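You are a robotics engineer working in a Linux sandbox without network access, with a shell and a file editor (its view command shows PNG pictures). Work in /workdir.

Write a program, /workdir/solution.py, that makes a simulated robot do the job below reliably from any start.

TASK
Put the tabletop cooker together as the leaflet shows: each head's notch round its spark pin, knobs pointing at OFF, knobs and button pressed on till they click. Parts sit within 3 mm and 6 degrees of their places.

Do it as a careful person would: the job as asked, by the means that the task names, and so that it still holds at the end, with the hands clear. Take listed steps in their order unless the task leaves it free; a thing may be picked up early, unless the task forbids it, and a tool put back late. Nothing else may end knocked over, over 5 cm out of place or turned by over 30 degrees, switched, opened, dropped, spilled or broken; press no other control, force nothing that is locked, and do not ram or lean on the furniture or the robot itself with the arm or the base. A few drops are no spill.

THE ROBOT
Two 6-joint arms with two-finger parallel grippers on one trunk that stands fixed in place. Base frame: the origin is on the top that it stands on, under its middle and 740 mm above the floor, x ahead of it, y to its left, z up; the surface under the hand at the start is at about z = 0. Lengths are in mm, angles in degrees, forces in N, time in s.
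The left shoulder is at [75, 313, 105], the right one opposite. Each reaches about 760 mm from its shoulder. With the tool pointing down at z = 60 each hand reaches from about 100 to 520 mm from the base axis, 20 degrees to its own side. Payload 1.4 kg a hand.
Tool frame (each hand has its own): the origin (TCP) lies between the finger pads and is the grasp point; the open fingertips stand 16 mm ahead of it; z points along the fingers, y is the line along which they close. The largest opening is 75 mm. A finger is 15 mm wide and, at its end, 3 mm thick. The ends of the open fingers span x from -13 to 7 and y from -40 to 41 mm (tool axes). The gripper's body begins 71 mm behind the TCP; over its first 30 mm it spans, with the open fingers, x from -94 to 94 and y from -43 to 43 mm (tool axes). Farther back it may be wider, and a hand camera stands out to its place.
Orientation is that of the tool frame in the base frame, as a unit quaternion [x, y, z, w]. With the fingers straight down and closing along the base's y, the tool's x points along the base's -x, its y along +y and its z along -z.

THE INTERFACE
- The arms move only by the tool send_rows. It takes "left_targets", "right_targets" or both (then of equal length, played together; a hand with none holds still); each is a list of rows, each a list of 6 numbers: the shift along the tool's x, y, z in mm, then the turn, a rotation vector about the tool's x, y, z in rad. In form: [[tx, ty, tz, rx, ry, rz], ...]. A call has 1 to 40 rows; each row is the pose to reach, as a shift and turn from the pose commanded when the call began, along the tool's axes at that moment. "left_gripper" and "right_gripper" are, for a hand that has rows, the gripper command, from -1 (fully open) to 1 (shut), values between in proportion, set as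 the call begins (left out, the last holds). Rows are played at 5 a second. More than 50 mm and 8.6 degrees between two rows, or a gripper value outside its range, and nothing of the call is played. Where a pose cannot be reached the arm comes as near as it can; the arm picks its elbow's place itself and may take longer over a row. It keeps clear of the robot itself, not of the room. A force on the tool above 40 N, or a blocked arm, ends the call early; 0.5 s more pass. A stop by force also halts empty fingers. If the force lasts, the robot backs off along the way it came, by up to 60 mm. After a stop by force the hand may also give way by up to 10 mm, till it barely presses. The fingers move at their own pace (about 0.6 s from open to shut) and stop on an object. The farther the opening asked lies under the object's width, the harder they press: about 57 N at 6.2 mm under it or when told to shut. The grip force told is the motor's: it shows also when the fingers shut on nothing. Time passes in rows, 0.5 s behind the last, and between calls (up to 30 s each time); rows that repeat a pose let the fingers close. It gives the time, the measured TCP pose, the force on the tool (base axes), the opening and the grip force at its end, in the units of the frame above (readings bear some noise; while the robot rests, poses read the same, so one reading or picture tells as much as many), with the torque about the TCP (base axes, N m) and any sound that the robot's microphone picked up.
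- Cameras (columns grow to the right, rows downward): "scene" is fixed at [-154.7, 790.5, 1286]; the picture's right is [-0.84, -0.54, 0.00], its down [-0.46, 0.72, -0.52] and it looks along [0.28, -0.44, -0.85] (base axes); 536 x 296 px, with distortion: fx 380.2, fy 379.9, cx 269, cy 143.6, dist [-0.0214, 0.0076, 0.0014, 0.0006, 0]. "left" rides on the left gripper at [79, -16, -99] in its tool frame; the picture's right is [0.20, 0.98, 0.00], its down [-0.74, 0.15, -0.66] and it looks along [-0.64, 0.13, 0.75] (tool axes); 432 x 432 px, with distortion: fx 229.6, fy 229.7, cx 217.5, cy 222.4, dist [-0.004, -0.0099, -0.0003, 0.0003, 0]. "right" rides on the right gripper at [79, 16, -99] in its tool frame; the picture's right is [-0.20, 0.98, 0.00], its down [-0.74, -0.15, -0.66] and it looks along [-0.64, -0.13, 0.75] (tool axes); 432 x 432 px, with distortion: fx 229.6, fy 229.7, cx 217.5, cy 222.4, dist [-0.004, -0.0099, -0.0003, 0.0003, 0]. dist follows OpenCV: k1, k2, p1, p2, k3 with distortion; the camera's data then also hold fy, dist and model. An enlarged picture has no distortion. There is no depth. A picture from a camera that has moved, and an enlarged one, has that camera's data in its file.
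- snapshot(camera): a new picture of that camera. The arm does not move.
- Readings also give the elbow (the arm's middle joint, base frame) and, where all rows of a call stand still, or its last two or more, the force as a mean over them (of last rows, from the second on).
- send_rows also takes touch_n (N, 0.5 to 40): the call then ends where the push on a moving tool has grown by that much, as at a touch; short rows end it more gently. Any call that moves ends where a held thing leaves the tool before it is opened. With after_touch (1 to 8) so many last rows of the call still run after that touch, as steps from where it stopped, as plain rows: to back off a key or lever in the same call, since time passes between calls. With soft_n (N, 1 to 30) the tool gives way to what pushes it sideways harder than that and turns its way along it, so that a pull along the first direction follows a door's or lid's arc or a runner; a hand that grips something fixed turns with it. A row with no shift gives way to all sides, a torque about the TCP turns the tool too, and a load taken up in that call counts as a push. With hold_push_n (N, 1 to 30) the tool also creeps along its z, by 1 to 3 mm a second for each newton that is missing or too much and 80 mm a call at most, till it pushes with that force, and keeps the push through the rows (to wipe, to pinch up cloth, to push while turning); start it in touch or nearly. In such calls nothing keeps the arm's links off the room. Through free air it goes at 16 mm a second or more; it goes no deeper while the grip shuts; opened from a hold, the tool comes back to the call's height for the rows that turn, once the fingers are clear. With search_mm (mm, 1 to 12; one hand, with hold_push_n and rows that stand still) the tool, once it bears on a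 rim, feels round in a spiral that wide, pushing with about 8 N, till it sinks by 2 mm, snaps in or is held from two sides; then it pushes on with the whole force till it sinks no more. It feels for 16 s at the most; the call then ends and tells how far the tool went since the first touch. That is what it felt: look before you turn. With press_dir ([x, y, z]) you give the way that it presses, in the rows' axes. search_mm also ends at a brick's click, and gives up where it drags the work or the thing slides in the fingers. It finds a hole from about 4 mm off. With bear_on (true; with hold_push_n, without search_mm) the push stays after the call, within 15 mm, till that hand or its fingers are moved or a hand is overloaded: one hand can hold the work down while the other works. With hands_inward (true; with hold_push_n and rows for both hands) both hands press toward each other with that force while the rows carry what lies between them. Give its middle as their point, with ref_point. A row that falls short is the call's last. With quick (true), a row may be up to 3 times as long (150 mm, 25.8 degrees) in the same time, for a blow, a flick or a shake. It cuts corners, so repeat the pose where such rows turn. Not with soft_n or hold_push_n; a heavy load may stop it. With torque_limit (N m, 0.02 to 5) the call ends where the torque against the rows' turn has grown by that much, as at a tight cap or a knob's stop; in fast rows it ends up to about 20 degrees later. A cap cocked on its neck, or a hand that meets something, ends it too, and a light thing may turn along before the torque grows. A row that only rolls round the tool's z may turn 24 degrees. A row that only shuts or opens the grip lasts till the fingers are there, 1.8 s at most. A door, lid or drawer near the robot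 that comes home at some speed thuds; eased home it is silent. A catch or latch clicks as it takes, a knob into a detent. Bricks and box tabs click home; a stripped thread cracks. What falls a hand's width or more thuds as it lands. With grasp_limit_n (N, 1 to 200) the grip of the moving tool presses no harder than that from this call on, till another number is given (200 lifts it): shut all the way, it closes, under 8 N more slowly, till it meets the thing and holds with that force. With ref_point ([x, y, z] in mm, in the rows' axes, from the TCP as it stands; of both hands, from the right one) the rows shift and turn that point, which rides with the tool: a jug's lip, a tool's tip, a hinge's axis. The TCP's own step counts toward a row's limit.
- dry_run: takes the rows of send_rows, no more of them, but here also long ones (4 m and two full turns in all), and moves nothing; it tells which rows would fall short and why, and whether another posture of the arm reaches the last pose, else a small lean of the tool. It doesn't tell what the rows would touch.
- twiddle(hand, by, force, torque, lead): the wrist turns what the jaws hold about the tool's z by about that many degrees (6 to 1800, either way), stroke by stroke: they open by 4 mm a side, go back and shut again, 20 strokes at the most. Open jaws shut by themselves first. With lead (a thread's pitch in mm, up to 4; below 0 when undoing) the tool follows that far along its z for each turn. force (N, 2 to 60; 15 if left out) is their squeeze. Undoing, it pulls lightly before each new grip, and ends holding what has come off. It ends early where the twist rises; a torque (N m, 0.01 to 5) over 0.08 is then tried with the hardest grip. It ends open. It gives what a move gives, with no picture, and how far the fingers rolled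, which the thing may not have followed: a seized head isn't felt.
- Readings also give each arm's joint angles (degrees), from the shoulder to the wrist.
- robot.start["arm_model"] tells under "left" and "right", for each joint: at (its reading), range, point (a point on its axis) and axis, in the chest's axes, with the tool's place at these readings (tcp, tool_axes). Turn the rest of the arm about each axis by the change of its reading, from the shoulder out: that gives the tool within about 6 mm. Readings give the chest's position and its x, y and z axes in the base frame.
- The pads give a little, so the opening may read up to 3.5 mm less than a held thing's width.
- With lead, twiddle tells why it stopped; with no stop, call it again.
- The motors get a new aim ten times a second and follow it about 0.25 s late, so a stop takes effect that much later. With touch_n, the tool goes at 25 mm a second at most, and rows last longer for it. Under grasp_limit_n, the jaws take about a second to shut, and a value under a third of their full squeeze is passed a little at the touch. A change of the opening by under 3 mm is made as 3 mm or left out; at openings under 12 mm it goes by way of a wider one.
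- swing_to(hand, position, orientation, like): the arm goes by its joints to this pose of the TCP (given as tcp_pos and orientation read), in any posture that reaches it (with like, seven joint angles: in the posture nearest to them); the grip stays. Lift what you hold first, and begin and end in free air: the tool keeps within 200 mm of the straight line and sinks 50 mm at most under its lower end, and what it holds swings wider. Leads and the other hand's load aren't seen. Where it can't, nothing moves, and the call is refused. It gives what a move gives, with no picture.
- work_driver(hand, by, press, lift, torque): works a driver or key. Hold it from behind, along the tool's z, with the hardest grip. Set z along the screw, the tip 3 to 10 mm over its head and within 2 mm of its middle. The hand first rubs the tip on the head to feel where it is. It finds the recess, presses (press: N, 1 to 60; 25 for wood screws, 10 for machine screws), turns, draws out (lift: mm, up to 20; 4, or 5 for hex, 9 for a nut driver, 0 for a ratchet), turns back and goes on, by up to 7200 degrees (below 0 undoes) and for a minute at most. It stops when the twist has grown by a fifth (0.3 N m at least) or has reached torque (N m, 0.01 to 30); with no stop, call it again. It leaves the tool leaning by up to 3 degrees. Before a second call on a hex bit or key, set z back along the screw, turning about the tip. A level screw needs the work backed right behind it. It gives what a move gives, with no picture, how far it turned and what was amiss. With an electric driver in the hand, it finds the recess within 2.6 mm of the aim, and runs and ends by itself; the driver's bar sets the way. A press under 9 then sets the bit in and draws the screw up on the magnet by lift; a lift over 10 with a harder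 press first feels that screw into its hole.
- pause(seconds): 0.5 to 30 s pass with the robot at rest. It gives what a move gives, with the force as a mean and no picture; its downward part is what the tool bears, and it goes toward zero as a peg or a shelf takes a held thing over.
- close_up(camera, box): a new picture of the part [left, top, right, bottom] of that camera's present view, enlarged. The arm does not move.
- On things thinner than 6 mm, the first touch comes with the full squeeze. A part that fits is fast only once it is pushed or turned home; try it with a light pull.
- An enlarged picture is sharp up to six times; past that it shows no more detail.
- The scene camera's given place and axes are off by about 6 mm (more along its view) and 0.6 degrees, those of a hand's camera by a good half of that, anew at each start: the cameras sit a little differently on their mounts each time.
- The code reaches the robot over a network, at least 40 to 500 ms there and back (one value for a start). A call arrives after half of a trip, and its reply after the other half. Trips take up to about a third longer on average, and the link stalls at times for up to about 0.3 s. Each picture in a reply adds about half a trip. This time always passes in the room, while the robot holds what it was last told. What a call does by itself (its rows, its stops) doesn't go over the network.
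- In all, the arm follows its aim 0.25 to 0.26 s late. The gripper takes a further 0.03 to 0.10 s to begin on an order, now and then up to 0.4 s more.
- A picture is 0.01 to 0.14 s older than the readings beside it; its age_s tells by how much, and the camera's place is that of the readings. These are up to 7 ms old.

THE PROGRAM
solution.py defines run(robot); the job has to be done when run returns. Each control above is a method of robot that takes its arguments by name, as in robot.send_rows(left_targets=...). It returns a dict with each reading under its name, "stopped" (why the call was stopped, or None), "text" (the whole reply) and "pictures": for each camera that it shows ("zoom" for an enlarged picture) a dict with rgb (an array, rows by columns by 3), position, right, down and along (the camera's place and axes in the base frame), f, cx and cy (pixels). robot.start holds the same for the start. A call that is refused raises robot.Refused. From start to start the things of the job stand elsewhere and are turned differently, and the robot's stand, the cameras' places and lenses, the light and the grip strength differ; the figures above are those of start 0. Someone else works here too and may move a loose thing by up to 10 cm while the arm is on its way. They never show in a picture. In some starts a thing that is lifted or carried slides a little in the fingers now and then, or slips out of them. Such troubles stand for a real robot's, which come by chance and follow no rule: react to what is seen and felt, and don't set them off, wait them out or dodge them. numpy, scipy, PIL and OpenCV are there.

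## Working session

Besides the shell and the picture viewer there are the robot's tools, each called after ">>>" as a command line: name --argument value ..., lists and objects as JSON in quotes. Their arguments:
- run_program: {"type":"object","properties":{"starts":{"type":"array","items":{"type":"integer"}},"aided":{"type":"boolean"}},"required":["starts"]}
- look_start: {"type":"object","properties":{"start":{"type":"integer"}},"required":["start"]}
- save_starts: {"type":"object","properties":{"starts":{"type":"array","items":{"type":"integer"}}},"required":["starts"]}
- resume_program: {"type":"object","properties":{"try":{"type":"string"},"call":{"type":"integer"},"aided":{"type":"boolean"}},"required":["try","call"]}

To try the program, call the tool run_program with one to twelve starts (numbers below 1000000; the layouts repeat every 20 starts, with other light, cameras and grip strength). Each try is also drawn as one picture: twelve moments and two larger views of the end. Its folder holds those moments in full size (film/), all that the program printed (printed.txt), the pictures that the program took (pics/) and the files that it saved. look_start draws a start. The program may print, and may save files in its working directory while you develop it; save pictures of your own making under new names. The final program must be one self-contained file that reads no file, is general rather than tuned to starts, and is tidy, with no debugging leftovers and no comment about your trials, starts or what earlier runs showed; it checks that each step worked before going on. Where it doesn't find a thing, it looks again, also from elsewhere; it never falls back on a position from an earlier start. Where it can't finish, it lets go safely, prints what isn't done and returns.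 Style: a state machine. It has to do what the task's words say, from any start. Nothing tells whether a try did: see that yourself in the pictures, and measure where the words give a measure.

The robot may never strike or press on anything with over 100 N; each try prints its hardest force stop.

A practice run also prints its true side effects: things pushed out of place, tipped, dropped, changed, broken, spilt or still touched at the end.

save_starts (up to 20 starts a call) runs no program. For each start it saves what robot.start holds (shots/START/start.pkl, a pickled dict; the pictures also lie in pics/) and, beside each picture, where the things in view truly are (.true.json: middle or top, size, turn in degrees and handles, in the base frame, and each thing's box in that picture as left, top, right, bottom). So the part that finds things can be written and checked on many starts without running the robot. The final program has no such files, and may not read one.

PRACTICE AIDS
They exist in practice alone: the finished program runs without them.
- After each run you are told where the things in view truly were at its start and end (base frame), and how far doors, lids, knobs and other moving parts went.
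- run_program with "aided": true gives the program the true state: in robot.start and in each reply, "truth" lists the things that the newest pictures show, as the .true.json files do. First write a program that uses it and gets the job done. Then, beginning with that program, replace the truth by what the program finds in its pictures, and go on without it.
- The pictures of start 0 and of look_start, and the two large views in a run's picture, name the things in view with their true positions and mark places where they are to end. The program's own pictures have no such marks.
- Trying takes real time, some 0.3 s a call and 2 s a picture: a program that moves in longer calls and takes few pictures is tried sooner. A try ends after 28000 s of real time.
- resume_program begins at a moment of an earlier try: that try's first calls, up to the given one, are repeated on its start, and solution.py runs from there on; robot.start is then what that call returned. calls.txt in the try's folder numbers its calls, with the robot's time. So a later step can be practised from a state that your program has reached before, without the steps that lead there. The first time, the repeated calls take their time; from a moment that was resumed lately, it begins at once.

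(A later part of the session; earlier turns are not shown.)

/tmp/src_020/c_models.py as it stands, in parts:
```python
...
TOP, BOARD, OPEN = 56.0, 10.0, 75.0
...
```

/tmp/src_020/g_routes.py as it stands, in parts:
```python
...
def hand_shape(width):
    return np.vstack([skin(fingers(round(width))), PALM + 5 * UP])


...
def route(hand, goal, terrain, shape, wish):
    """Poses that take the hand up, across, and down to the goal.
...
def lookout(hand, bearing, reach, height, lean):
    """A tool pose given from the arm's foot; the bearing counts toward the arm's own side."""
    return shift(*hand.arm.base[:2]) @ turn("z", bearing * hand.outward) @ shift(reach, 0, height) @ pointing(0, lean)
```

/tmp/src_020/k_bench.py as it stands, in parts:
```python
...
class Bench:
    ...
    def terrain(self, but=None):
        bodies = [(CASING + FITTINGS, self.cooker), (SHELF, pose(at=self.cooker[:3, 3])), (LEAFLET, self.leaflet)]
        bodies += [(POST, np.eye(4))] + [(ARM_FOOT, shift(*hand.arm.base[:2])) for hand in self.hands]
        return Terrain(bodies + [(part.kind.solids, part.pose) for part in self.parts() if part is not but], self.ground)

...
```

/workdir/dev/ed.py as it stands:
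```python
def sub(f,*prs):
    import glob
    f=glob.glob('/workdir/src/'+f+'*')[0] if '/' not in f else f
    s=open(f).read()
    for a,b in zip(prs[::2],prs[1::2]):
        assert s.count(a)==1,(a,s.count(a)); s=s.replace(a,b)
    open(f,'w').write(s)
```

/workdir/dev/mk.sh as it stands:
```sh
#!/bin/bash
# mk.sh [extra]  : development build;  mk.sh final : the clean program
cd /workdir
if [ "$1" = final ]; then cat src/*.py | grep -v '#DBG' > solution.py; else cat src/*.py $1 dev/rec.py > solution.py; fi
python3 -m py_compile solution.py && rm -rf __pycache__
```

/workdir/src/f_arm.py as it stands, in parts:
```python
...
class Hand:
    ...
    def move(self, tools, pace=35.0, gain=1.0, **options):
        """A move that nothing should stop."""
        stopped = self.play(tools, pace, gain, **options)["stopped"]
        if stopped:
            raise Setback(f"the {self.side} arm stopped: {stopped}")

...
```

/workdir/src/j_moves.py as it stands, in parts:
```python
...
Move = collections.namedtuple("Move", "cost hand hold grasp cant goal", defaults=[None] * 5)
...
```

```bash
cd /workdir; cat src/l_*; cat dev/rec.py dev/dr1.py dev/rl.py dev/v.sh dev/st.py
```

```text
# ---------------------------------------------------------------- the job

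State = enum.Enum("State", "FIND_COOKER CALIBRATE SURVEY REVIEW PLAN GRASP CARRY ALIGN SEAT PRESS SET_DOWN RELEASE CHECK RECOVER FINISH DONE")
PATIENCE = 7
STATE = [None]  #DBG


class Job:
    """The state machine. Each state is the method of its name, which returns the next state."""

    def __init__(self, robot):
        self.robot, self.bench = robot, Bench(robot)
        self.setbacks, self.moves = collections.Counter(), collections.Counter()
        self.surveys = self.misses = 0
        self.doubted = set()
        self.step = self.part = self.move = self.held = self.seen = self.home = None
        self.calibrated = self.seating = False

    def run(self):
        state = State.FIND_COOKER
        while state is not State.DONE:
            dbg('==', state.name); STATE[0] = state.name  #DBG
            try:
                state = getattr(self, state.name.lower())()
            except (Setback, self.robot.Refused) as trouble:
                print(f"{state.name}: {trouble}")
                dbg('SETBACK', trouble)  #DBG
                self.setbacks[self.step] += 1
                if state is State.FINISH:
                    state = State.DONE
                else:
                    state = State.RECOVER if self.setbacks[self.step] < PATIENCE else State.FINISH

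    def find_cooker(self):
        bench = self.bench
        for hand in bench.hands:
            hand.move([lookout(hand, 20, 240, 220, 15)], width=OPEN)
        for hand in bench.hands:
            for bearing in (-35, -55, -15, 20):
                hand.move([lookout(hand, bearing, 240, 220, 15)])
                view = hand.look()
                for guess in cooker_guesses(view):
                    found = cooker_near(view, guess, 12)
                    dbg('cooker', pp(found.pose), found.support, found.count)  #DBG
                    if found.support > 0.5:
                        bench.cooker = upright(found.pose, TOP)
                        bench.leaflet = bench.cooker @ shift(150, 0, -TOP)
                        return State.CALIBRATE
        raise Setback("the cooker is not in view")

    def calibrate(self):
        bench, sightings = self.bench, []
        for hand in bench.hands:
            pictures, seen = [], bench.cooker
            for x, y, swing, lean in ((20, 50, 0, 10), (20, 50, 45, 15), (20, 50, -45, 15), (-20, 0, 0, 30), (-40, 60, 0, 0)):
                goal = vantage(hand, bench.terrain(), apply(bench.cooker, [x, y * hand.outward, 0]), 65, swing, lean)
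                if goal is None:
                    continue
                bench.travel(hand, goal)
                wide = hand.look()
                pictures.append(wide.picture)
                found = cooker_near(wide, seen, 35)
                dbg('calib', hand.side, pp(found.pose), found.support, found.count)  #DBG
                if found.support > 0.45:
                    near = hand.look(apply(found.pose, [0, 60 * hand.outward, 0]), 90)
                    found = fit([near, wide], FITTINGS, found.pose, spread(3, 1), blur=(1.0, 0.4))
                    sightings.append((hand, hand.joints, inv(near.camera) @ found.pose, found.doubt))
                    seen = found.pose
            support = calibrate_mount(hand, [hand.look(hand.tool[:3, 3], 45).picture] + pictures)
            if support < 0.3 or sum(by is hand for by, *_ in sightings) < 3:
                raise Setback(f"the {hand.side} camera could not be calibrated")
        bench.cooker, self.calibrated = calibrate_joints(bench.hands, sightings, bench.cooker), True
        note('calib', ck=bench.cooker, H={h.side: (h.bias, h.drift, h.mount) for h in bench.hands})  #DBG
        return State.SURVEY

    def survey(self):
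        bench, views = self.bench, []
        aside, self.surveys = (0, 9, -9)[self.surveys % 3], self.surveys + 1
        for hand, (bearing, *place) in itertools.product(bench.hands[::-1], LOOKOUTS):
            goal = lookout(hand, bearing + aside, *place)
            if abs(goal[1, 3] - bench.cooker[1, 3]) < 580 and bench.terrain().room(goal, hand_shape(OPEN), 20) > 12:
                bench.travel(hand, goal)
                views.append(hand.look())
        note('survey', n=REC.n, count=len(views))  #DBG
        bench.follow_cooker(views)
        overview = Overview(views, bench.cooker)
        bench.leaflet, boards = overview.leaflet(), overview.ground()
        known, bench.loose, bench.ground = bench.loose, [], np.full(CELLS, 60.0)
        guesses = [(rank, kind, guess) for kind in ORDER for rank, guess in enumerate(overview.guesses(kind, bench.leaflet))]
        for _, kind, guess in sorted(guesses, key=lambda entry: entry[0] + 3 * (entry[2][2, 3] > BOARD + 20)):
            if not bench.lacking(kind) or any(part.distance(guess) < min(part.kind.radius, 70) for part in bench.loose):
                continue
            same = [part.pose for part in known if part.kind is kind and part.distance(guess) < 12]
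            where = same[0] if same else bench.examine(kind, guess, 3 * aside)
            if where is not None and not any(part.kind is kind and part.distance(where) < 10 for part in bench.parts()):
                bench.loose.append(Part(kind, where))
        bench.ground = boards
        note('loose', parts=[(p.kind.name, p.pose) for p in bench.loose], ground=boards, leaflet=bench.leaflet)  #DBG
        return State.REVIEW

    def review(self):
        """Look again at the seated parts that may have been disturbed, from the top down."""
        for step in STEPS[::-1]:
            if step in self.doubted and step in self.bench.seated and self.bench.exposed(*step):
                self.step = step
                return State.CHECK
        return State.PLAN

    def plan(self):
        """Choose the next part of the leaflet, and the move that seats it or brings it to a better place."""
        bench = self.bench
        self.step = next((step for step in STEPS if step not in bench.seated), None)
        if self.step is None:
            return State.FINISH
        kind, index = self.step
        parts = [part for part in bench.loose if part.kind is kind]
        if not parts or (bench.lacking(kind) and self.setbacks[self.step] < 3):
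            raise Setback(f"a {kind.name} is not in view")
        self.moves[self.step] += 1
        if self.moves[self.step] > 2 * PATIENCE:
            return State.FINISH
        self.part = min(parts, key=lambda part: (not part.on_cooker, part.pose[1, 3]))
        terrain, seat = bench.terrain(but=self.part), bench.cooker @ kind.seats[index]
        start = rested(kind, self.part.pose, bench.ground)
        self.move = direct = move_to_seat(bench.hands, kind, start, seat, terrain)
        if direct.cost > DETOUR + 5:
            detour = move_to_rest(bench.hands, kind, start, seat, terrain, free_spots(terrain, bench.cooker, kind.radius))
            self.move = min(direct, detour, key=lambda move: move.cost)
        if self.move.hand is None:
            bench.loose.remove(self.part)
            raise Setback(f"no hand can take the {kind.name}")
        self.seating = self.move is direct
        dbg('plan', kind.name, index, pp(self.part.pose), self.move.hand.side, 'cost', direct.cost, self.move.cost, 'hold', self.move.hold.point, 'lean', round(np.degrees(np.arctan2(-self.move.grasp[2, 0], -self.move.grasp[2, 2]))), 'cant', round(tilt_of(self.move.cant)), 'goal', pp(self.move.goal), self.move.hand.joints_for([self.part.pose @ self.move.grasp @ self.move.cant, self.move.goal @ self.move.grasp]).round().astype(int).tolist())  #DBG
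        return State.GRASP

    def grasp(self):
        """Look at the part once more from just above it, take it and lift it."""
        bench, part, kind = self.bench, self.part, self.part.kind
        _, hand, hold, grasp, cant, _ = self.move
        hand.grip(opening(hold))
        if not bench.approach(hand, part, grasp @ cant @ shift(z=-STAND_OFF), 0.5 - 0.02 * self.setbacks[self.step]):
            raise Setback(f"the {kind.name} is no longer where it was")
        take = part.pose @ grasp @ cant
        hand.move([take @ shift(z=-STAND_OFF + 8)], 12)
        hand.reach(take, 1.2)
        dbg('at', ps(between(np.eye(4), inv(take) @ hand.tool)), hand.force)  #DBG
        if norm(between(take, hand.tool)[:3]) > (4 if hand.short else 10):
            raise hand.failure(take, f"the fingers do not get round the {kind.name}")
        held = cant @ inv(hand.tool) @ part.pose
        hand.grip(0)
        dbg('width', hand.width, REC.last[hand.side + '_grasp_force'])  #DBG
        if not max(0.8, hold.width - 6) < hand.width < hold.width + 4:
            raise hand.failure(take, f"the fingers missed the {kind.name}")
        self.held, hand.clicked = shift(y=inv(grasp)[1, 3] - held[1, 3]) @ held, False
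        hand.move(rise(hand, hand.tool, np.zeros((1, 3)), hand.tool[2, 3] + 19)[-1:], 10, 0.5)
        return State.CARRY

    def carry(self):
        kind, hand = self.part.kind, self.move.hand
        above = shift(z=kind.hover if self.seating else 14)
        self.bench.travel(hand, above @ self.move.goal @ inv(self.held), apply(self.held, kind.skin))
        self.seen = self.bench.cooker
        return State.ALIGN if self.seating else State.SET_DOWN

    def aim(self):
        """Look at the held part over the cooker, and set home, the tool pose that seats it.

        Returns by how many mm the part would miss if it went straight down.
        """
        (kind, index), hand = self.step, self.move.hand
        if hand.width < 0.8:
            raise Setback(f"the {kind.name} has left the fingers")
        guesses = [hand.tool @ shift(z=10) @ turn("y", angle) @ shift(z=-10) @ self.held for angle in (0, -7, 7, -16, 16)]
        part, base = self.bench.sight(hand, kind, guesses, self.seen, spread(3, (3, 3, 1.5)))
        if part.support < 0.35 or base.support < 0.35:
            raise hand.failure(hand.tool, f"the {kind.name} and its seat are not both in view")
        old = self.held  #DBG
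        self.held, self.seen = inv(hand.tool) @ part.pose, base.pose
        seat, yaw = kind.seats[index].copy(), yaw_of(inv(base.pose) @ part.pose)
        if kind in RESTS_ON:
            seat[:2, 3] = (seat + self.bench.seated[RESTS_ON[kind], index])[:2, 3] / 2
        target = base.pose @ seat @ turn("z", yaw - wrap(yaw, kind.period) if kind.period else yaw)
        self.home, way = target @ inv(self.held), between(part.pose, target)
        dbg('   held', ps(between(old, self.held)), 'way', ps(way), hand.width)  #DBG
        if hand.slack([self.home, shift(z=kind.entries[0] + 3) @ self.home]).min() < -3:
            raise Setback(f"the {kind.name} has turned in the fingers")
        return norm(way[:2]) + norm(way[3:]) * kind.radius / 2

    def align(self):
        """Centre the part just above each pin or rim that it has to pass."""
        kind, hand = self.part.kind, self.move.hand
        if self.aim() > 8:
            hand.move([shift(z=kind.hover) @ self.home], 8, 0.5)
            if self.aim() > 15:
                hand.relax()
                raise hand.failure(self.home, f"the {kind.name} is held up beside its seat")
        for entry in kind.entries:
            for tries in range(10):
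                if entry == kind.entries[0]:
                    hand.settle(shift(z=entry + 4) @ self.home)
                else:
                    hand.move([shift(z=entry + z) @ self.home for z in (9, 4, 2.5)], 5, 0.6)
                if self.aim() < (0.8 if entry == kind.entries[-1] else 1.4) + 0.15 * tries:
                    break
            else:
                raise hand.failure(self.home, f"the {kind.name} does not come over its seat")
        return State.SEAT

    def seat(self):
        """Lower the part with a light push. If it stands on a rim of the cooker, rub it round a little."""
        kind, hand = self.part.kind, self.move.hand
        hand.move([shift(z=-6) @ self.home], 3, 0.6)
        for radius in (0,) if kind in RESTS_ON else (3, 5, 0):
            dbg('lowered', ps(between(self.home, hand.tool)), hand.force, sound())  #DBG
            proud = hand.tool[2, 3] - self.home[2, 3]
            if proud < kind.entries[-1] / 2:
                STATE[0] = 'LOW'; keep = self.home, self.held, self.seen; self.aim(); self.home, self.held, self.seen = keep  #DBG
                return State.PRESS if kind in PUSH_FITS else State.RELEASE
            if radius:
                rub = [shift(*radius * turn("z", way)[:2, 0], proud - 5) for way in range(0, 390, 30)]
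                hand.move(np.array(rub + [shift(z=proud - 5), shift(z=-7)]) @ self.home, 3, 0)
        self.misses += 1
        if self.misses % 3 == 0:
            raise hand.failure(self.home, f"the {kind.name} does not go down")
        hand.move([shift(z=kind.entries[0] + 8) @ self.home], 6, 0)
        return State.ALIGN

    def press(self):
        """Push harder step by step till the part clicks."""
        hand = self.move.hand
        for depth in range(12, 90, 5):
            if hand.clicked or norm(hand.force) > 33:
                break
            hand.move([shift(z=-depth) @ self.home], 3, 0)
            dbg('pressed', depth, ps(between(self.home, hand.tool)), hand.force, sound())  #DBG
        hand.move([shift(z=-3) @ self.home], 8, 0)
        dbg('eased', ps(between(self.home, hand.tool)), hand.force, sound())  #DBG
        if not hand.clicked:
            raise hand.failure(self.home, f"the {self.part.kind.name} does not click")
        return State.RELEASE

    def set_down(self):
        hand = self.move.hand
        self.home = self.move.goal @ inv(self.held)
        hand.reach(shift(z=9) @ self.home, 1.5)
        for depth in (5, 10, 15, 20):
            hand.move([shift(z=-depth) @ self.home], 4, 0)
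            dbg('down', depth, ps(between(self.home, hand.tool)), hand.force)  #DBG
            if hand.tool[2, 3] > self.home[2, 3] - depth + 4:
                return State.RELEASE
        raise Setback(f"the {self.part.kind.name} meets no ground")

    def let_go(self):
        """Take the push off, open the fingers and draw them back."""
        hand = self.move.hand
        hand.relax()
        hand.grip(max(opening(self.move.hold), hand.width))
        self.held = None
        hand.reach(hand.tool @ shift(z=-STAND_OFF), 5.0)

    def release(self):
        self.let_go()
        if self.seating:
            return State.CHECK
        kind, goal = self.part.kind, self.move.goal
        where = self.bench.examine(kind, upright(goal, BOARD))
        if where is None:
            raise Setback(f"the {kind.name} is not where it was put down")
        self.bench.loose.append(Part(kind, where))
        return State.PLAN

    def check(self):
        """See from above whether the part sits in its place. If it doesn't, it counts as loose again."""
        bench, (kind, index) = self.bench, self.step
        fresh = self.step not in bench.seated
        self.doubted.discard(self.step)
        where = bench.inspect(kind, index, self.move.hand)
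        if where is None:
            raise Setback(f"the {kind.name} is not seen on its seat")
        off, turned = between(kind.seats[index], where), abs(yaw_of(where)) if kind.period else 0.0
        dbg('CHECK' if fresh else 'RECHECK', kind.name, index, ps(off), 1)  #DBG
        mm, degrees = (2.6, 3.5) if fresh else (3.2, 6.0)
        if max(norm(off[:2]), abs(off[2])) > mm or max(tilt_of(where), turned) > degrees:
            print(f"The {kind.name} does not sit right.")
            bench.loose.append(Part(kind, bench.cooker @ where))
            return State.REVIEW
        bench.seated[self.step] = where
        if fresh:
            for hand in bench.hands:
                hand.failures.clear()
            if len(bench.seated) == len(STEPS):
                self.doubted = set(STEPS) - {self.step}
        return State.REVIEW

    def recover(self):
        """Put down what is still held; with empty hands, look over the table anew."""
        bench = self.bench
        if not self.calibrated:
            return State.FIND_COOKER
        self.doubted = set(bench.seated)
        if self.held is not None and self.move.hand.width > 0.8:
            kind, terrain = self.part.kind, bench.terrain()
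            self.move = move_aside(self.move, kind, inv(self.held), terrain, free_spots(terrain, bench.cooker, kind.radius))
            self.seating = False
            return State.CARRY
        self.held = None
        for hand in bench.hands:
            bench.withdraw(hand)
        return State.SURVEY

    def finish(self):
        missing = [kind.name for kind, index in STEPS if (kind, index) not in self.bench.seated]
        print("Not fitted: " + ", ".join(missing) if missing else "The cooker is put together.")
        if self.held is not None:
            self.move.hand.play([shift(z=-self.move.hand.tool[2, 3]) @ self.move.hand.tool], 4, touch_n=8)
            self.let_go()
        if self.calibrated:
            for hand in self.bench.hands:
                self.bench.park(hand, -25)
        return State.DONE


def run(robot):
    Job(robot).run()


import pickle, time, traceback
np.set_printoptions(precision=1, suppress=True, linewidth=200)
LOG = []
class Rec:
    def __init__(s, r):
        s.r = r; s.start = r.start; s.Refused = r.Refused; s.f = open('log.pkl', 'wb'); s.n = 0; s.t = 0
        pickle.dump(('start', {}, r.start), s.f); globals()['REC'] = s
    def __getattr__(s, name):
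        def call(**k):
            r = getattr(s.r, name)(**k); s.n += 1; s.t = r.get('time_s', s.t); s.last = r
            pickle.dump((name, k, r), s.f); s.f.flush()
            return r
        return call
_dbg = None
def dbg(*a):
    global _dbg
    if _dbg is None: _dbg = open('dbg.txt', 'w')
    print(f'[{REC.n} {REC.t:.0f}s]', *[round(float(x), 2) if isinstance(x, (float, np.floating)) else x for x in a], file=_dbg, flush=True)
def sound(): return [l for l in REC.last['text'].split('\n') if not l.startswith(('left_','right_','time','chest','left joints','right joints'))]
def note(tag, **k): pickle.dump(('note', tag, k), REC.f)
def pp(m): return f'({m[0,3]:.1f} {m[1,3]:.1f} {m[2,3]:.1f} y{yaw_of(m):.1f} t{tilt_of(m):.1f})'
def ps(s): return np.r_[s[:3], np.degrees(s[3:])]
_run = run
def run(robot):
    t = time.process_time()
    try: _run(Rec(robot))
    finally: dbg('cpu', time.process_time() - t); REC.f.close()
import builtins
_carry = Job.carry; _dropped = set(); _rng = np.random.default_rng()
def print(*a, **k):
    if 'file' in k: builtins.print(*a, **k)
def carry(self):
    if self.step in _dropped: return _carry(self)
    if not _dropped:
        h = self.bench.hands[0]
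        for J in ([61,-27,139,61,15,-96],[48,-27,137,52,23,44],[45,-24,131,76,5,-42],[-7,-35,139,64,-8,46],[41,-15,129,69,2,42],[34,-30,132,82,-5,-83]):
            dbg('dry', J, self.robot.dry_run(left_targets=h.arm.rows(h.sent, [np.array(J, float)]))['text'])
    _dropped.add(self.step)
    kind, hand = self.part.kind, self.move.hand
    load = apply(self.held, kind.skin)
    way = route(hand, shift(z=kind.hover) @ self.move.goal @ inv(self.held), self.bench.terrain(), np.vstack([hand_shape(hand.width), load]), 12 + norm(load, axis=1).max() / 7)
    J = hand.joints_for([hand.tool] + way); T = [hand.tool_at(j) for a, b in zip(J, J[1:]) for j in np.linspace(a, b, 2 + int(norm(between(hand.tool_at(a), hand.tool_at(b))[:3]) / 30))[1:]]
    k = int(_rng.uniform(0.15, 0.85) * len(T)) + 1
    hand.move(T[:k]); dbg('DROP', kind.name, pp(hand.tool @ self.held))
    hand.move(T[k:k + 2], width=min(OPEN, hand.width + 10)); hand.grip(0)
    self.setbacks[self.step] = 3
    raise Setback('dropped')
Job.carry = carry
_survey = Job.survey
def survey(self):
    s = _survey(self)
    if self.step and self.bench.lacking(self.step[0]):
        dbg('LOST', self.step[0].name); self.setbacks[self.step] = 9
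    return s
Job.survey = survey
from lab import *
KN={k.name:k for k in ORDER}
TN={'drip ring':DRIP_RING,'burner head':HEAD,'flame ring':FLAME_RING,'burner lid':LID,'pan support':SUPPORT,'cooker knob':KNOB,'spark button':BUTTON}
class Run:
    def __init__(s,r):
        L=log(r); s.C=[l for l in L if l[0]!='note']; s.N=[l[1:] for l in L if l[0]=='note']; s.start=s.C[0][2]; s.Refused=KeyError
        s.bench=Bench(s); s.H={h.side:h for h in s.bench.hands}
        for c in s.notes('calib'):
            s.ck=s.bench.cooker=c['ck']
            for n,h in s.H.items(): h.bias,h.drift,h.mount=c['H'][n]
    def notes(s,tag): return [k for t,k in s.N if t==tag]
    def view(s,n):
        side=s.C[n][1]['camera']; h=s.H[side]
        h.width=[c[2][side+'_gripper_width'] for c in s.C[:n] if side+'_gripper_width' in c[2]][-1]
        return h.view_of(list(s.C[n][2]['pictures'].values())[0])
    def before(s,n,count): return [s.view(i) for i in [i for i in range(1,n+1) if s.C[i][0] in('snapshot','close_up')][-count:]]
def show(R,k,sc=.9):
    z,w=R.before(k['n'],2); kind=KN[k['kind']]
    oth=[(KN[a].solids,k['base'][0]@m) for (a,i),m in k['seated'].items()]
    return [draw(z,kind.solids,k['part'][0],f"{k['n']} {k['part'][1]:.2f}",sc,oth+[(FITTINGS,k['base'][0])]),draw(w,FITTINGS,k['base'][0],f"{k['base'][1]:.2f}",sc,oth+[(kind.solids,k['part'][0])])]
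if __name__=='__main__':
    R=Run(sys.argv[1]); out(sum([show(R,min(R.notes('sight'),key=lambda k:abs(k['n']-int(n)))) for n in sys.argv[2:]],[]),4)
#!/bin/bash
# v.sh START PATTERN [width]
d=$(ls -d /workdir/runs/*_start$1 | tail -1); grep -E "$2" $d/dbg.txt | sed 's/np.float[0-9]*//g; s/  */ /g; s/\.0,/,/g' | cut -c1-${3:-170}
import sys,glob,re,collections,numpy as np
np.set_printoptions(precision=2,suppress=True,linewidth=200)
num=lambda s:[float(x) for x in re.findall(r'-?\d+\.?\d*',s)]
C=collections.defaultdict(list); L=collections.defaultdict(list); P=collections.defaultdict(list); A=collections.defaultdict(list); S=collections.defaultdict(list); D=collections.defaultdict(list)
for d in sorted(sum([glob.glob(f'/workdir/runs/{a}_start*') for a in sys.argv[1:]],[])):
    kind=None; low=False; n=0; tag=d.split('/')[-1].replace('_start','/')
    for l in open(d+'/dbg.txt'):
        t,l=l.strip().split('] ',1) if l[0]=='[' else ('',l)
        if l.startswith('plan'): kind=re.match(r'plan (\D+) ',l)[1]; n=0; low=False
        elif l.startswith('pre '): P[kind].append(num(l)[-2])
        elif l.startswith('sight'): S[kind].append([num(l.split('|')[0])[-2],num(l)[-2]])
        elif l.startswith('CHECK'): C[kind].append(num(l)[1:])
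        elif l.startswith('lowered'):
            if not low: A[kind].append(n); D[kind].append(num(l)[2])
            else: print(tag,t,kind,'rubbed',D[kind][-1],num(l)[2])
            low=True
        elif l.strip().startswith('held'):
            v=num(l); n+=1
            if low: L[kind].append(v[6:12]); low=False
            elif np.linalg.norm(v[:3])>(4 if n==1 else 2) or np.linalg.norm(v[3:6])>(4 if n==1 else 3): print(tag,t,kind,'slide',n,v[:6])
for k in C:
    c=np.array(C[k]); print(f'{k:12s}',len(c),'check',c.mean(0)[:3],'max',abs(c).max(0)[:6],'sup',c[:,6].min(),'| low way',np.median(L[k],0)[:3],'| depth',min(D[k]),max(D[k]),'| pre',min(P[k]),'sight',np.min(S[k],0),'aims %.1f %d'%(np.mean(A[k]),max(A[k])))
```

```bash
cd /workdir/dev; cat > /tmp/e.py <<'EOF'
from ed import sub
sub('j_', '''            if total.min() < best.cost and all(map(hand.clears_itself, (start @ tools[i] @ cant, goal @ tools[i]))):
                best = Move(total.min(), hand, hold, tools[i], cant, goal)
''','''            if total.min() < best.cost and not all(map(hand.clears_itself, (start @ tools[i] @ cant, goal @ tools[i]))):
                total += 15
            if total.min() < best.cost:
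                best = Move(total.min(), hand, hold, tools[i], cant, goal)
''')
sub('k_', '''        hand.move(route(hand, lookout(hand, bearing, 240, 220, 15), self.terrain(), hand_shape(hand.width), 20))''',
'''        hand.move(route(hand, lookout(hand, bearing, 240, 220, 15), self.terrain(), hand_shape(OPEN), 20), width=OPEN)''')
EOF
PYTHONPATH=. python3 /tmp/e.py && ./mk.sh; cat lab.py; cat lay.py; cat mock.py; df -h /workdir | tail -1; du -sh /workdir/runs
```

```text
import pickle,sys,glob,time,os
sys.path.insert(0,'/workdir/dev')
from mont import mont
from lay import truth
exec(compile(''.join(open(f).read() for f in sorted(glob.glob('/workdir/src/*.py'))),'/workdir/solution.py','exec'))
np.set_printoptions(precision=2,suppress=True,linewidth=200)
def dbg(*a): print(*[round(float(x), 2) if isinstance(x, (float, np.floating)) else x for x in a])
def note(*a,**k): pass
def pp(m): return f'({m[0,3]:.1f} {m[1,3]:.1f} {m[2,3]:.1f} y{yaw_of(m):.1f} t{tilt_of(m):.1f})'
def ps(s): return np.r_[s[:3], np.degrees(s[3:])]
def rundir(run): return sorted(glob.glob(f'/workdir/runs/{run}' if '_' in str(run) else f'/workdir/runs/*_start{run}'))[-1]
def log(run):
    L=[]
    with open(rundir(run)+'/log.pkl','rb') as f:
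        while 1:
            try: L.append(pickle.load(f))
            except (EOFError,pickle.UnpicklingError): return L
def calls(run): return [l for l in log(run) if l[0]!='note']
def pics(run): return [(i,k['camera'],list(r['pictures'].values())[0]) for i,(n,k,r) in enumerate(calls(run)) if n in('snapshot','close_up')]
def img(rgb,txt='',sc=1,gam=.75):
    im=cv2.resize((255*(rgb[...,::-1]/255.)**gam).astype('u1'),None,fx=sc,fy=sc,interpolation=cv2.INTER_CUBIC if sc>=1 else cv2.INTER_AREA); cv2.putText(im,str(txt),(3,14),0,.5,(0,255,255)); return im
def draw(view,solids,where,txt='',sc=1,others=(),im=None,gam=.75):
    if im is None: im=img(view.rgb,txt,sc,gam)
    o=Outline(view,solids,where,others)
    for (u,v),d in zip((o.uv+.5)*sc-.5,o.dark): cv2.circle(im,(int(u*16),int(v*16)),12,(0,255,0) if d else (0,0,255),-1,cv2.LINE_AA,4)
    return im
def out(ims,cols=4,sc=1): mont(ims,'/workdir/dev/m.png',cols,sc)
import json,numpy as np,cv2,pickle
from mont import mont
def truth(s):
    o=[]
    for c in('scene','left','right'):
        for t in json.load(open(f'/workdir/shots/{s%20}/pics/000_{c}.true.json'))['things']:
            if 'centre' in t and 'size' in t and not any(u['name']==t['name'] and u['centre']==t['centre'] for u in o): o.append(t)
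    return o
if __name__=='__main__':
  ims=[]
  col={'drip ring':(150,150,150),'burner head':(255,120,0),'flame ring':(0,190,220),'burner lid':(0,0,0),'pan support':(0,0,0),'cooker knob':(180,0,180),'spark button':(0,0,255)}
  for s in range(20):
    im=np.full((290,470,3),255,'u1'); k=.36
    P=lambda p:(int(270-p[1]*k),int(280-p[0]*k))
    for sg in(1,-1):
        for r in(5,480): cv2.circle(im,P((60,300*sg)),int(r*k),(0,200,0),1)
    T=truth(s)
    for t in T:
        c=np.array(t['centre'][:2]); a=np.radians(t['yaw']); R=np.array([[np.cos(a),-np.sin(a)],[np.sin(a),np.cos(a)]]); cc=col.get(t['name'],(200,170,120))
        if t['name'] in col and t['name']!='pan support':
            cv2.circle(im,P(c),int(t['size'][0]/2*k),cc,2)
            if t['name'] in('burner head','cooker knob'): cv2.line(im,P(c),P(c+R@[0,45]),cc,2)
        else: cv2.polylines(im,[np.array([P(c+R@(np.array(q)*t['size'][:2])/2) for q in((1,1),(1,-1),(-1,-1),(-1,1))])],True,cc)
        if t['tilt']>2: cv2.putText(im,str(t['tilt']),P(c),0,.4,(0,0,255))
    cv2.putText(im,f"{s} n={sum(t['name'] in col for t in T)}",(3,14),0,.5,(0,0,0)); ims.append(im)
  mont(ims,'m.png',4)
"""mock.py FROM TO : kinematic dry runs of the whole job on shuffled layouts"""
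from rl import *
import lab
G=lab.__dict__
TY=[130,80,80,80,130,80,130,80,80,130,80,80,230,130,80,180,30,80,80,-20]; TX=[-50 if s in(6,13) else 0 for s in range(20)]
def world(seed):
    rng=np.random.default_rng(seed)
    while 1:
        a,d=rng.integers(20,size=2); T=truth(a)
        if sum(t['name'] in TN for t in T)==13: break
    if seed%3==0: d=a
    off=np.array([TX[d]-TX[a],TY[d]-TY[a],0.])
    c=[t for t in T if t['name']=='tabletop cooker'][0]; ck=shift(*c['centre'][:2]+off[:2],TOP)@turn('z',c['yaw']+90)@shift(-12)
    ground=BOARD*(sum(cells_under(shift(*t['centre']+off)@turn('z',t['yaw']+90),160,125) for t in T if t['name']=='drying board')>0)
    P=[Part(TN[t['name']],shift(*t['centre'][:2]+off[:2],0)@turn('z',t['yaw']+90)) for t in T if t['name'] in TN]
    for p in P:
        for _ in range(30):
            m=shift(*rng.uniform(-25,25,2))@p.pose@turn('z',rng.uniform(-30,30))
            r=lambda k:min(k.radius,80)
            if all(q is p or q.distance(m)>r(q.kind)+r(p.kind)+8 for q in P) and (abs(apply(inv(ck),m[:3,3]))[:2]>np.array([120,160])+r(p.kind)+5).any(): p.pose=m; break
        p.pose[2,3]=ground[cell_of(p.pose[:3,3])]
    return a,d,ck,ground,P,shift(563+TX[d],TY[d])
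class Bot:
    Refused=KeyError
    def __init__(s,d): s.start=pickle.load(open(f'/workdir/shots/{d}/start.pkl','rb'))
def play(s,tools,pace=35.,gain=1.,width=None,**o):
    J=s.joints_for(tools); W.worst=min(W.worst,s.arm.slack(J).min()); W.calls+=1
    s.joints=s.sent=np.clip(J[-1],*(s.arm.limits+[.7,-.7]).T)
    if width is not None: s.width=width or W.job.move.hold.width
    return {'stopped':None}
class V: picture=None; camera=np.eye(4)
Hand.play=play; Hand.look=lambda s,*a:V
G['cooker_guesses']=lambda v:[W.ck]
G['cooker_near']=lambda *a:Fit(W.rough,1,100,None)
G['fit']=lambda views,solids,start,*a,**k:Fit(start,1,100,None)
def near(views,solids,guesses,*a,**k): return [Fit(guesses[0],1,100,None)]
G['fits_near']=near; G['calibrate_mount']=lambda *a:1; G['calibrate_joints']=lambda *a:W.ck; G['mark_shown']=lambda *a:1
class Ov:
    def __init__(s,*a): pass
    def leaflet(s): return W.leaflet
    def ground(s): return W.ground
    def guesses(s,kind,l): return [p.pose for p in W.P if p.kind is kind]
G['Overview']=Ov; G['poses_of']=lambda view,kind,guess,others:[Fit(shift(*guess[:2,3],W.ground[cell_of(guess[:3,3])])@turn('z',yaw_of(guess)),1,100,None)]
def set_down(s): s.move.hand.move([s.move.goal@inv(s.held)]); return State.RELEASE
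Hand.clears_itself=lambda *a:True; Bench.follow_cooker=lambda *a:None; Job.set_down=set_down; Job.press=lambda s:State.RELEASE
class W: pass
class REC: n=0; last=collections.defaultdict(int)
G['REC']=REC; G['sound']=lambda:''
def d_(*a):
    if a[0]=='plan': W.plans.append((a[1],round(a[7],1)))
    if a[0]=='SETBACK': W.sb.append((G['STATE'][0],str(a[1])))
    if len(sys.argv)>3 and a[0] in('plan','SETBACK'): print(*a)
G['dbg']=d_; G['print']=lambda *a:None
for seed in range(int(sys.argv[1]),int(sys.argv[2])):
    a,d,W.ck,W.ground,W.P,W.leaflet=world(seed); rng=np.random.default_rng(seed)
    W.rough=shift(*rng.uniform(-30,30,2))@W.ck; W.worst=9; W.calls=0; W.plans=[]; W.sb=[]; t=time.time()
    W.job=Job(Bot(d)); W.job.run()
    print(seed,(int(a),int(d)),'ok' if len(W.job.bench.seated)==13 else 'FAIL',len(W.plans),'max',max(W.plans,key=lambda p:p[1],default=0),'slack %.1f'%W.worst,W.sb[:3],'%.0fs'%(time.time()-t),flush=True)
/dev/vda        252G   19G   63G  23% /
15G	/workdir/runs
```

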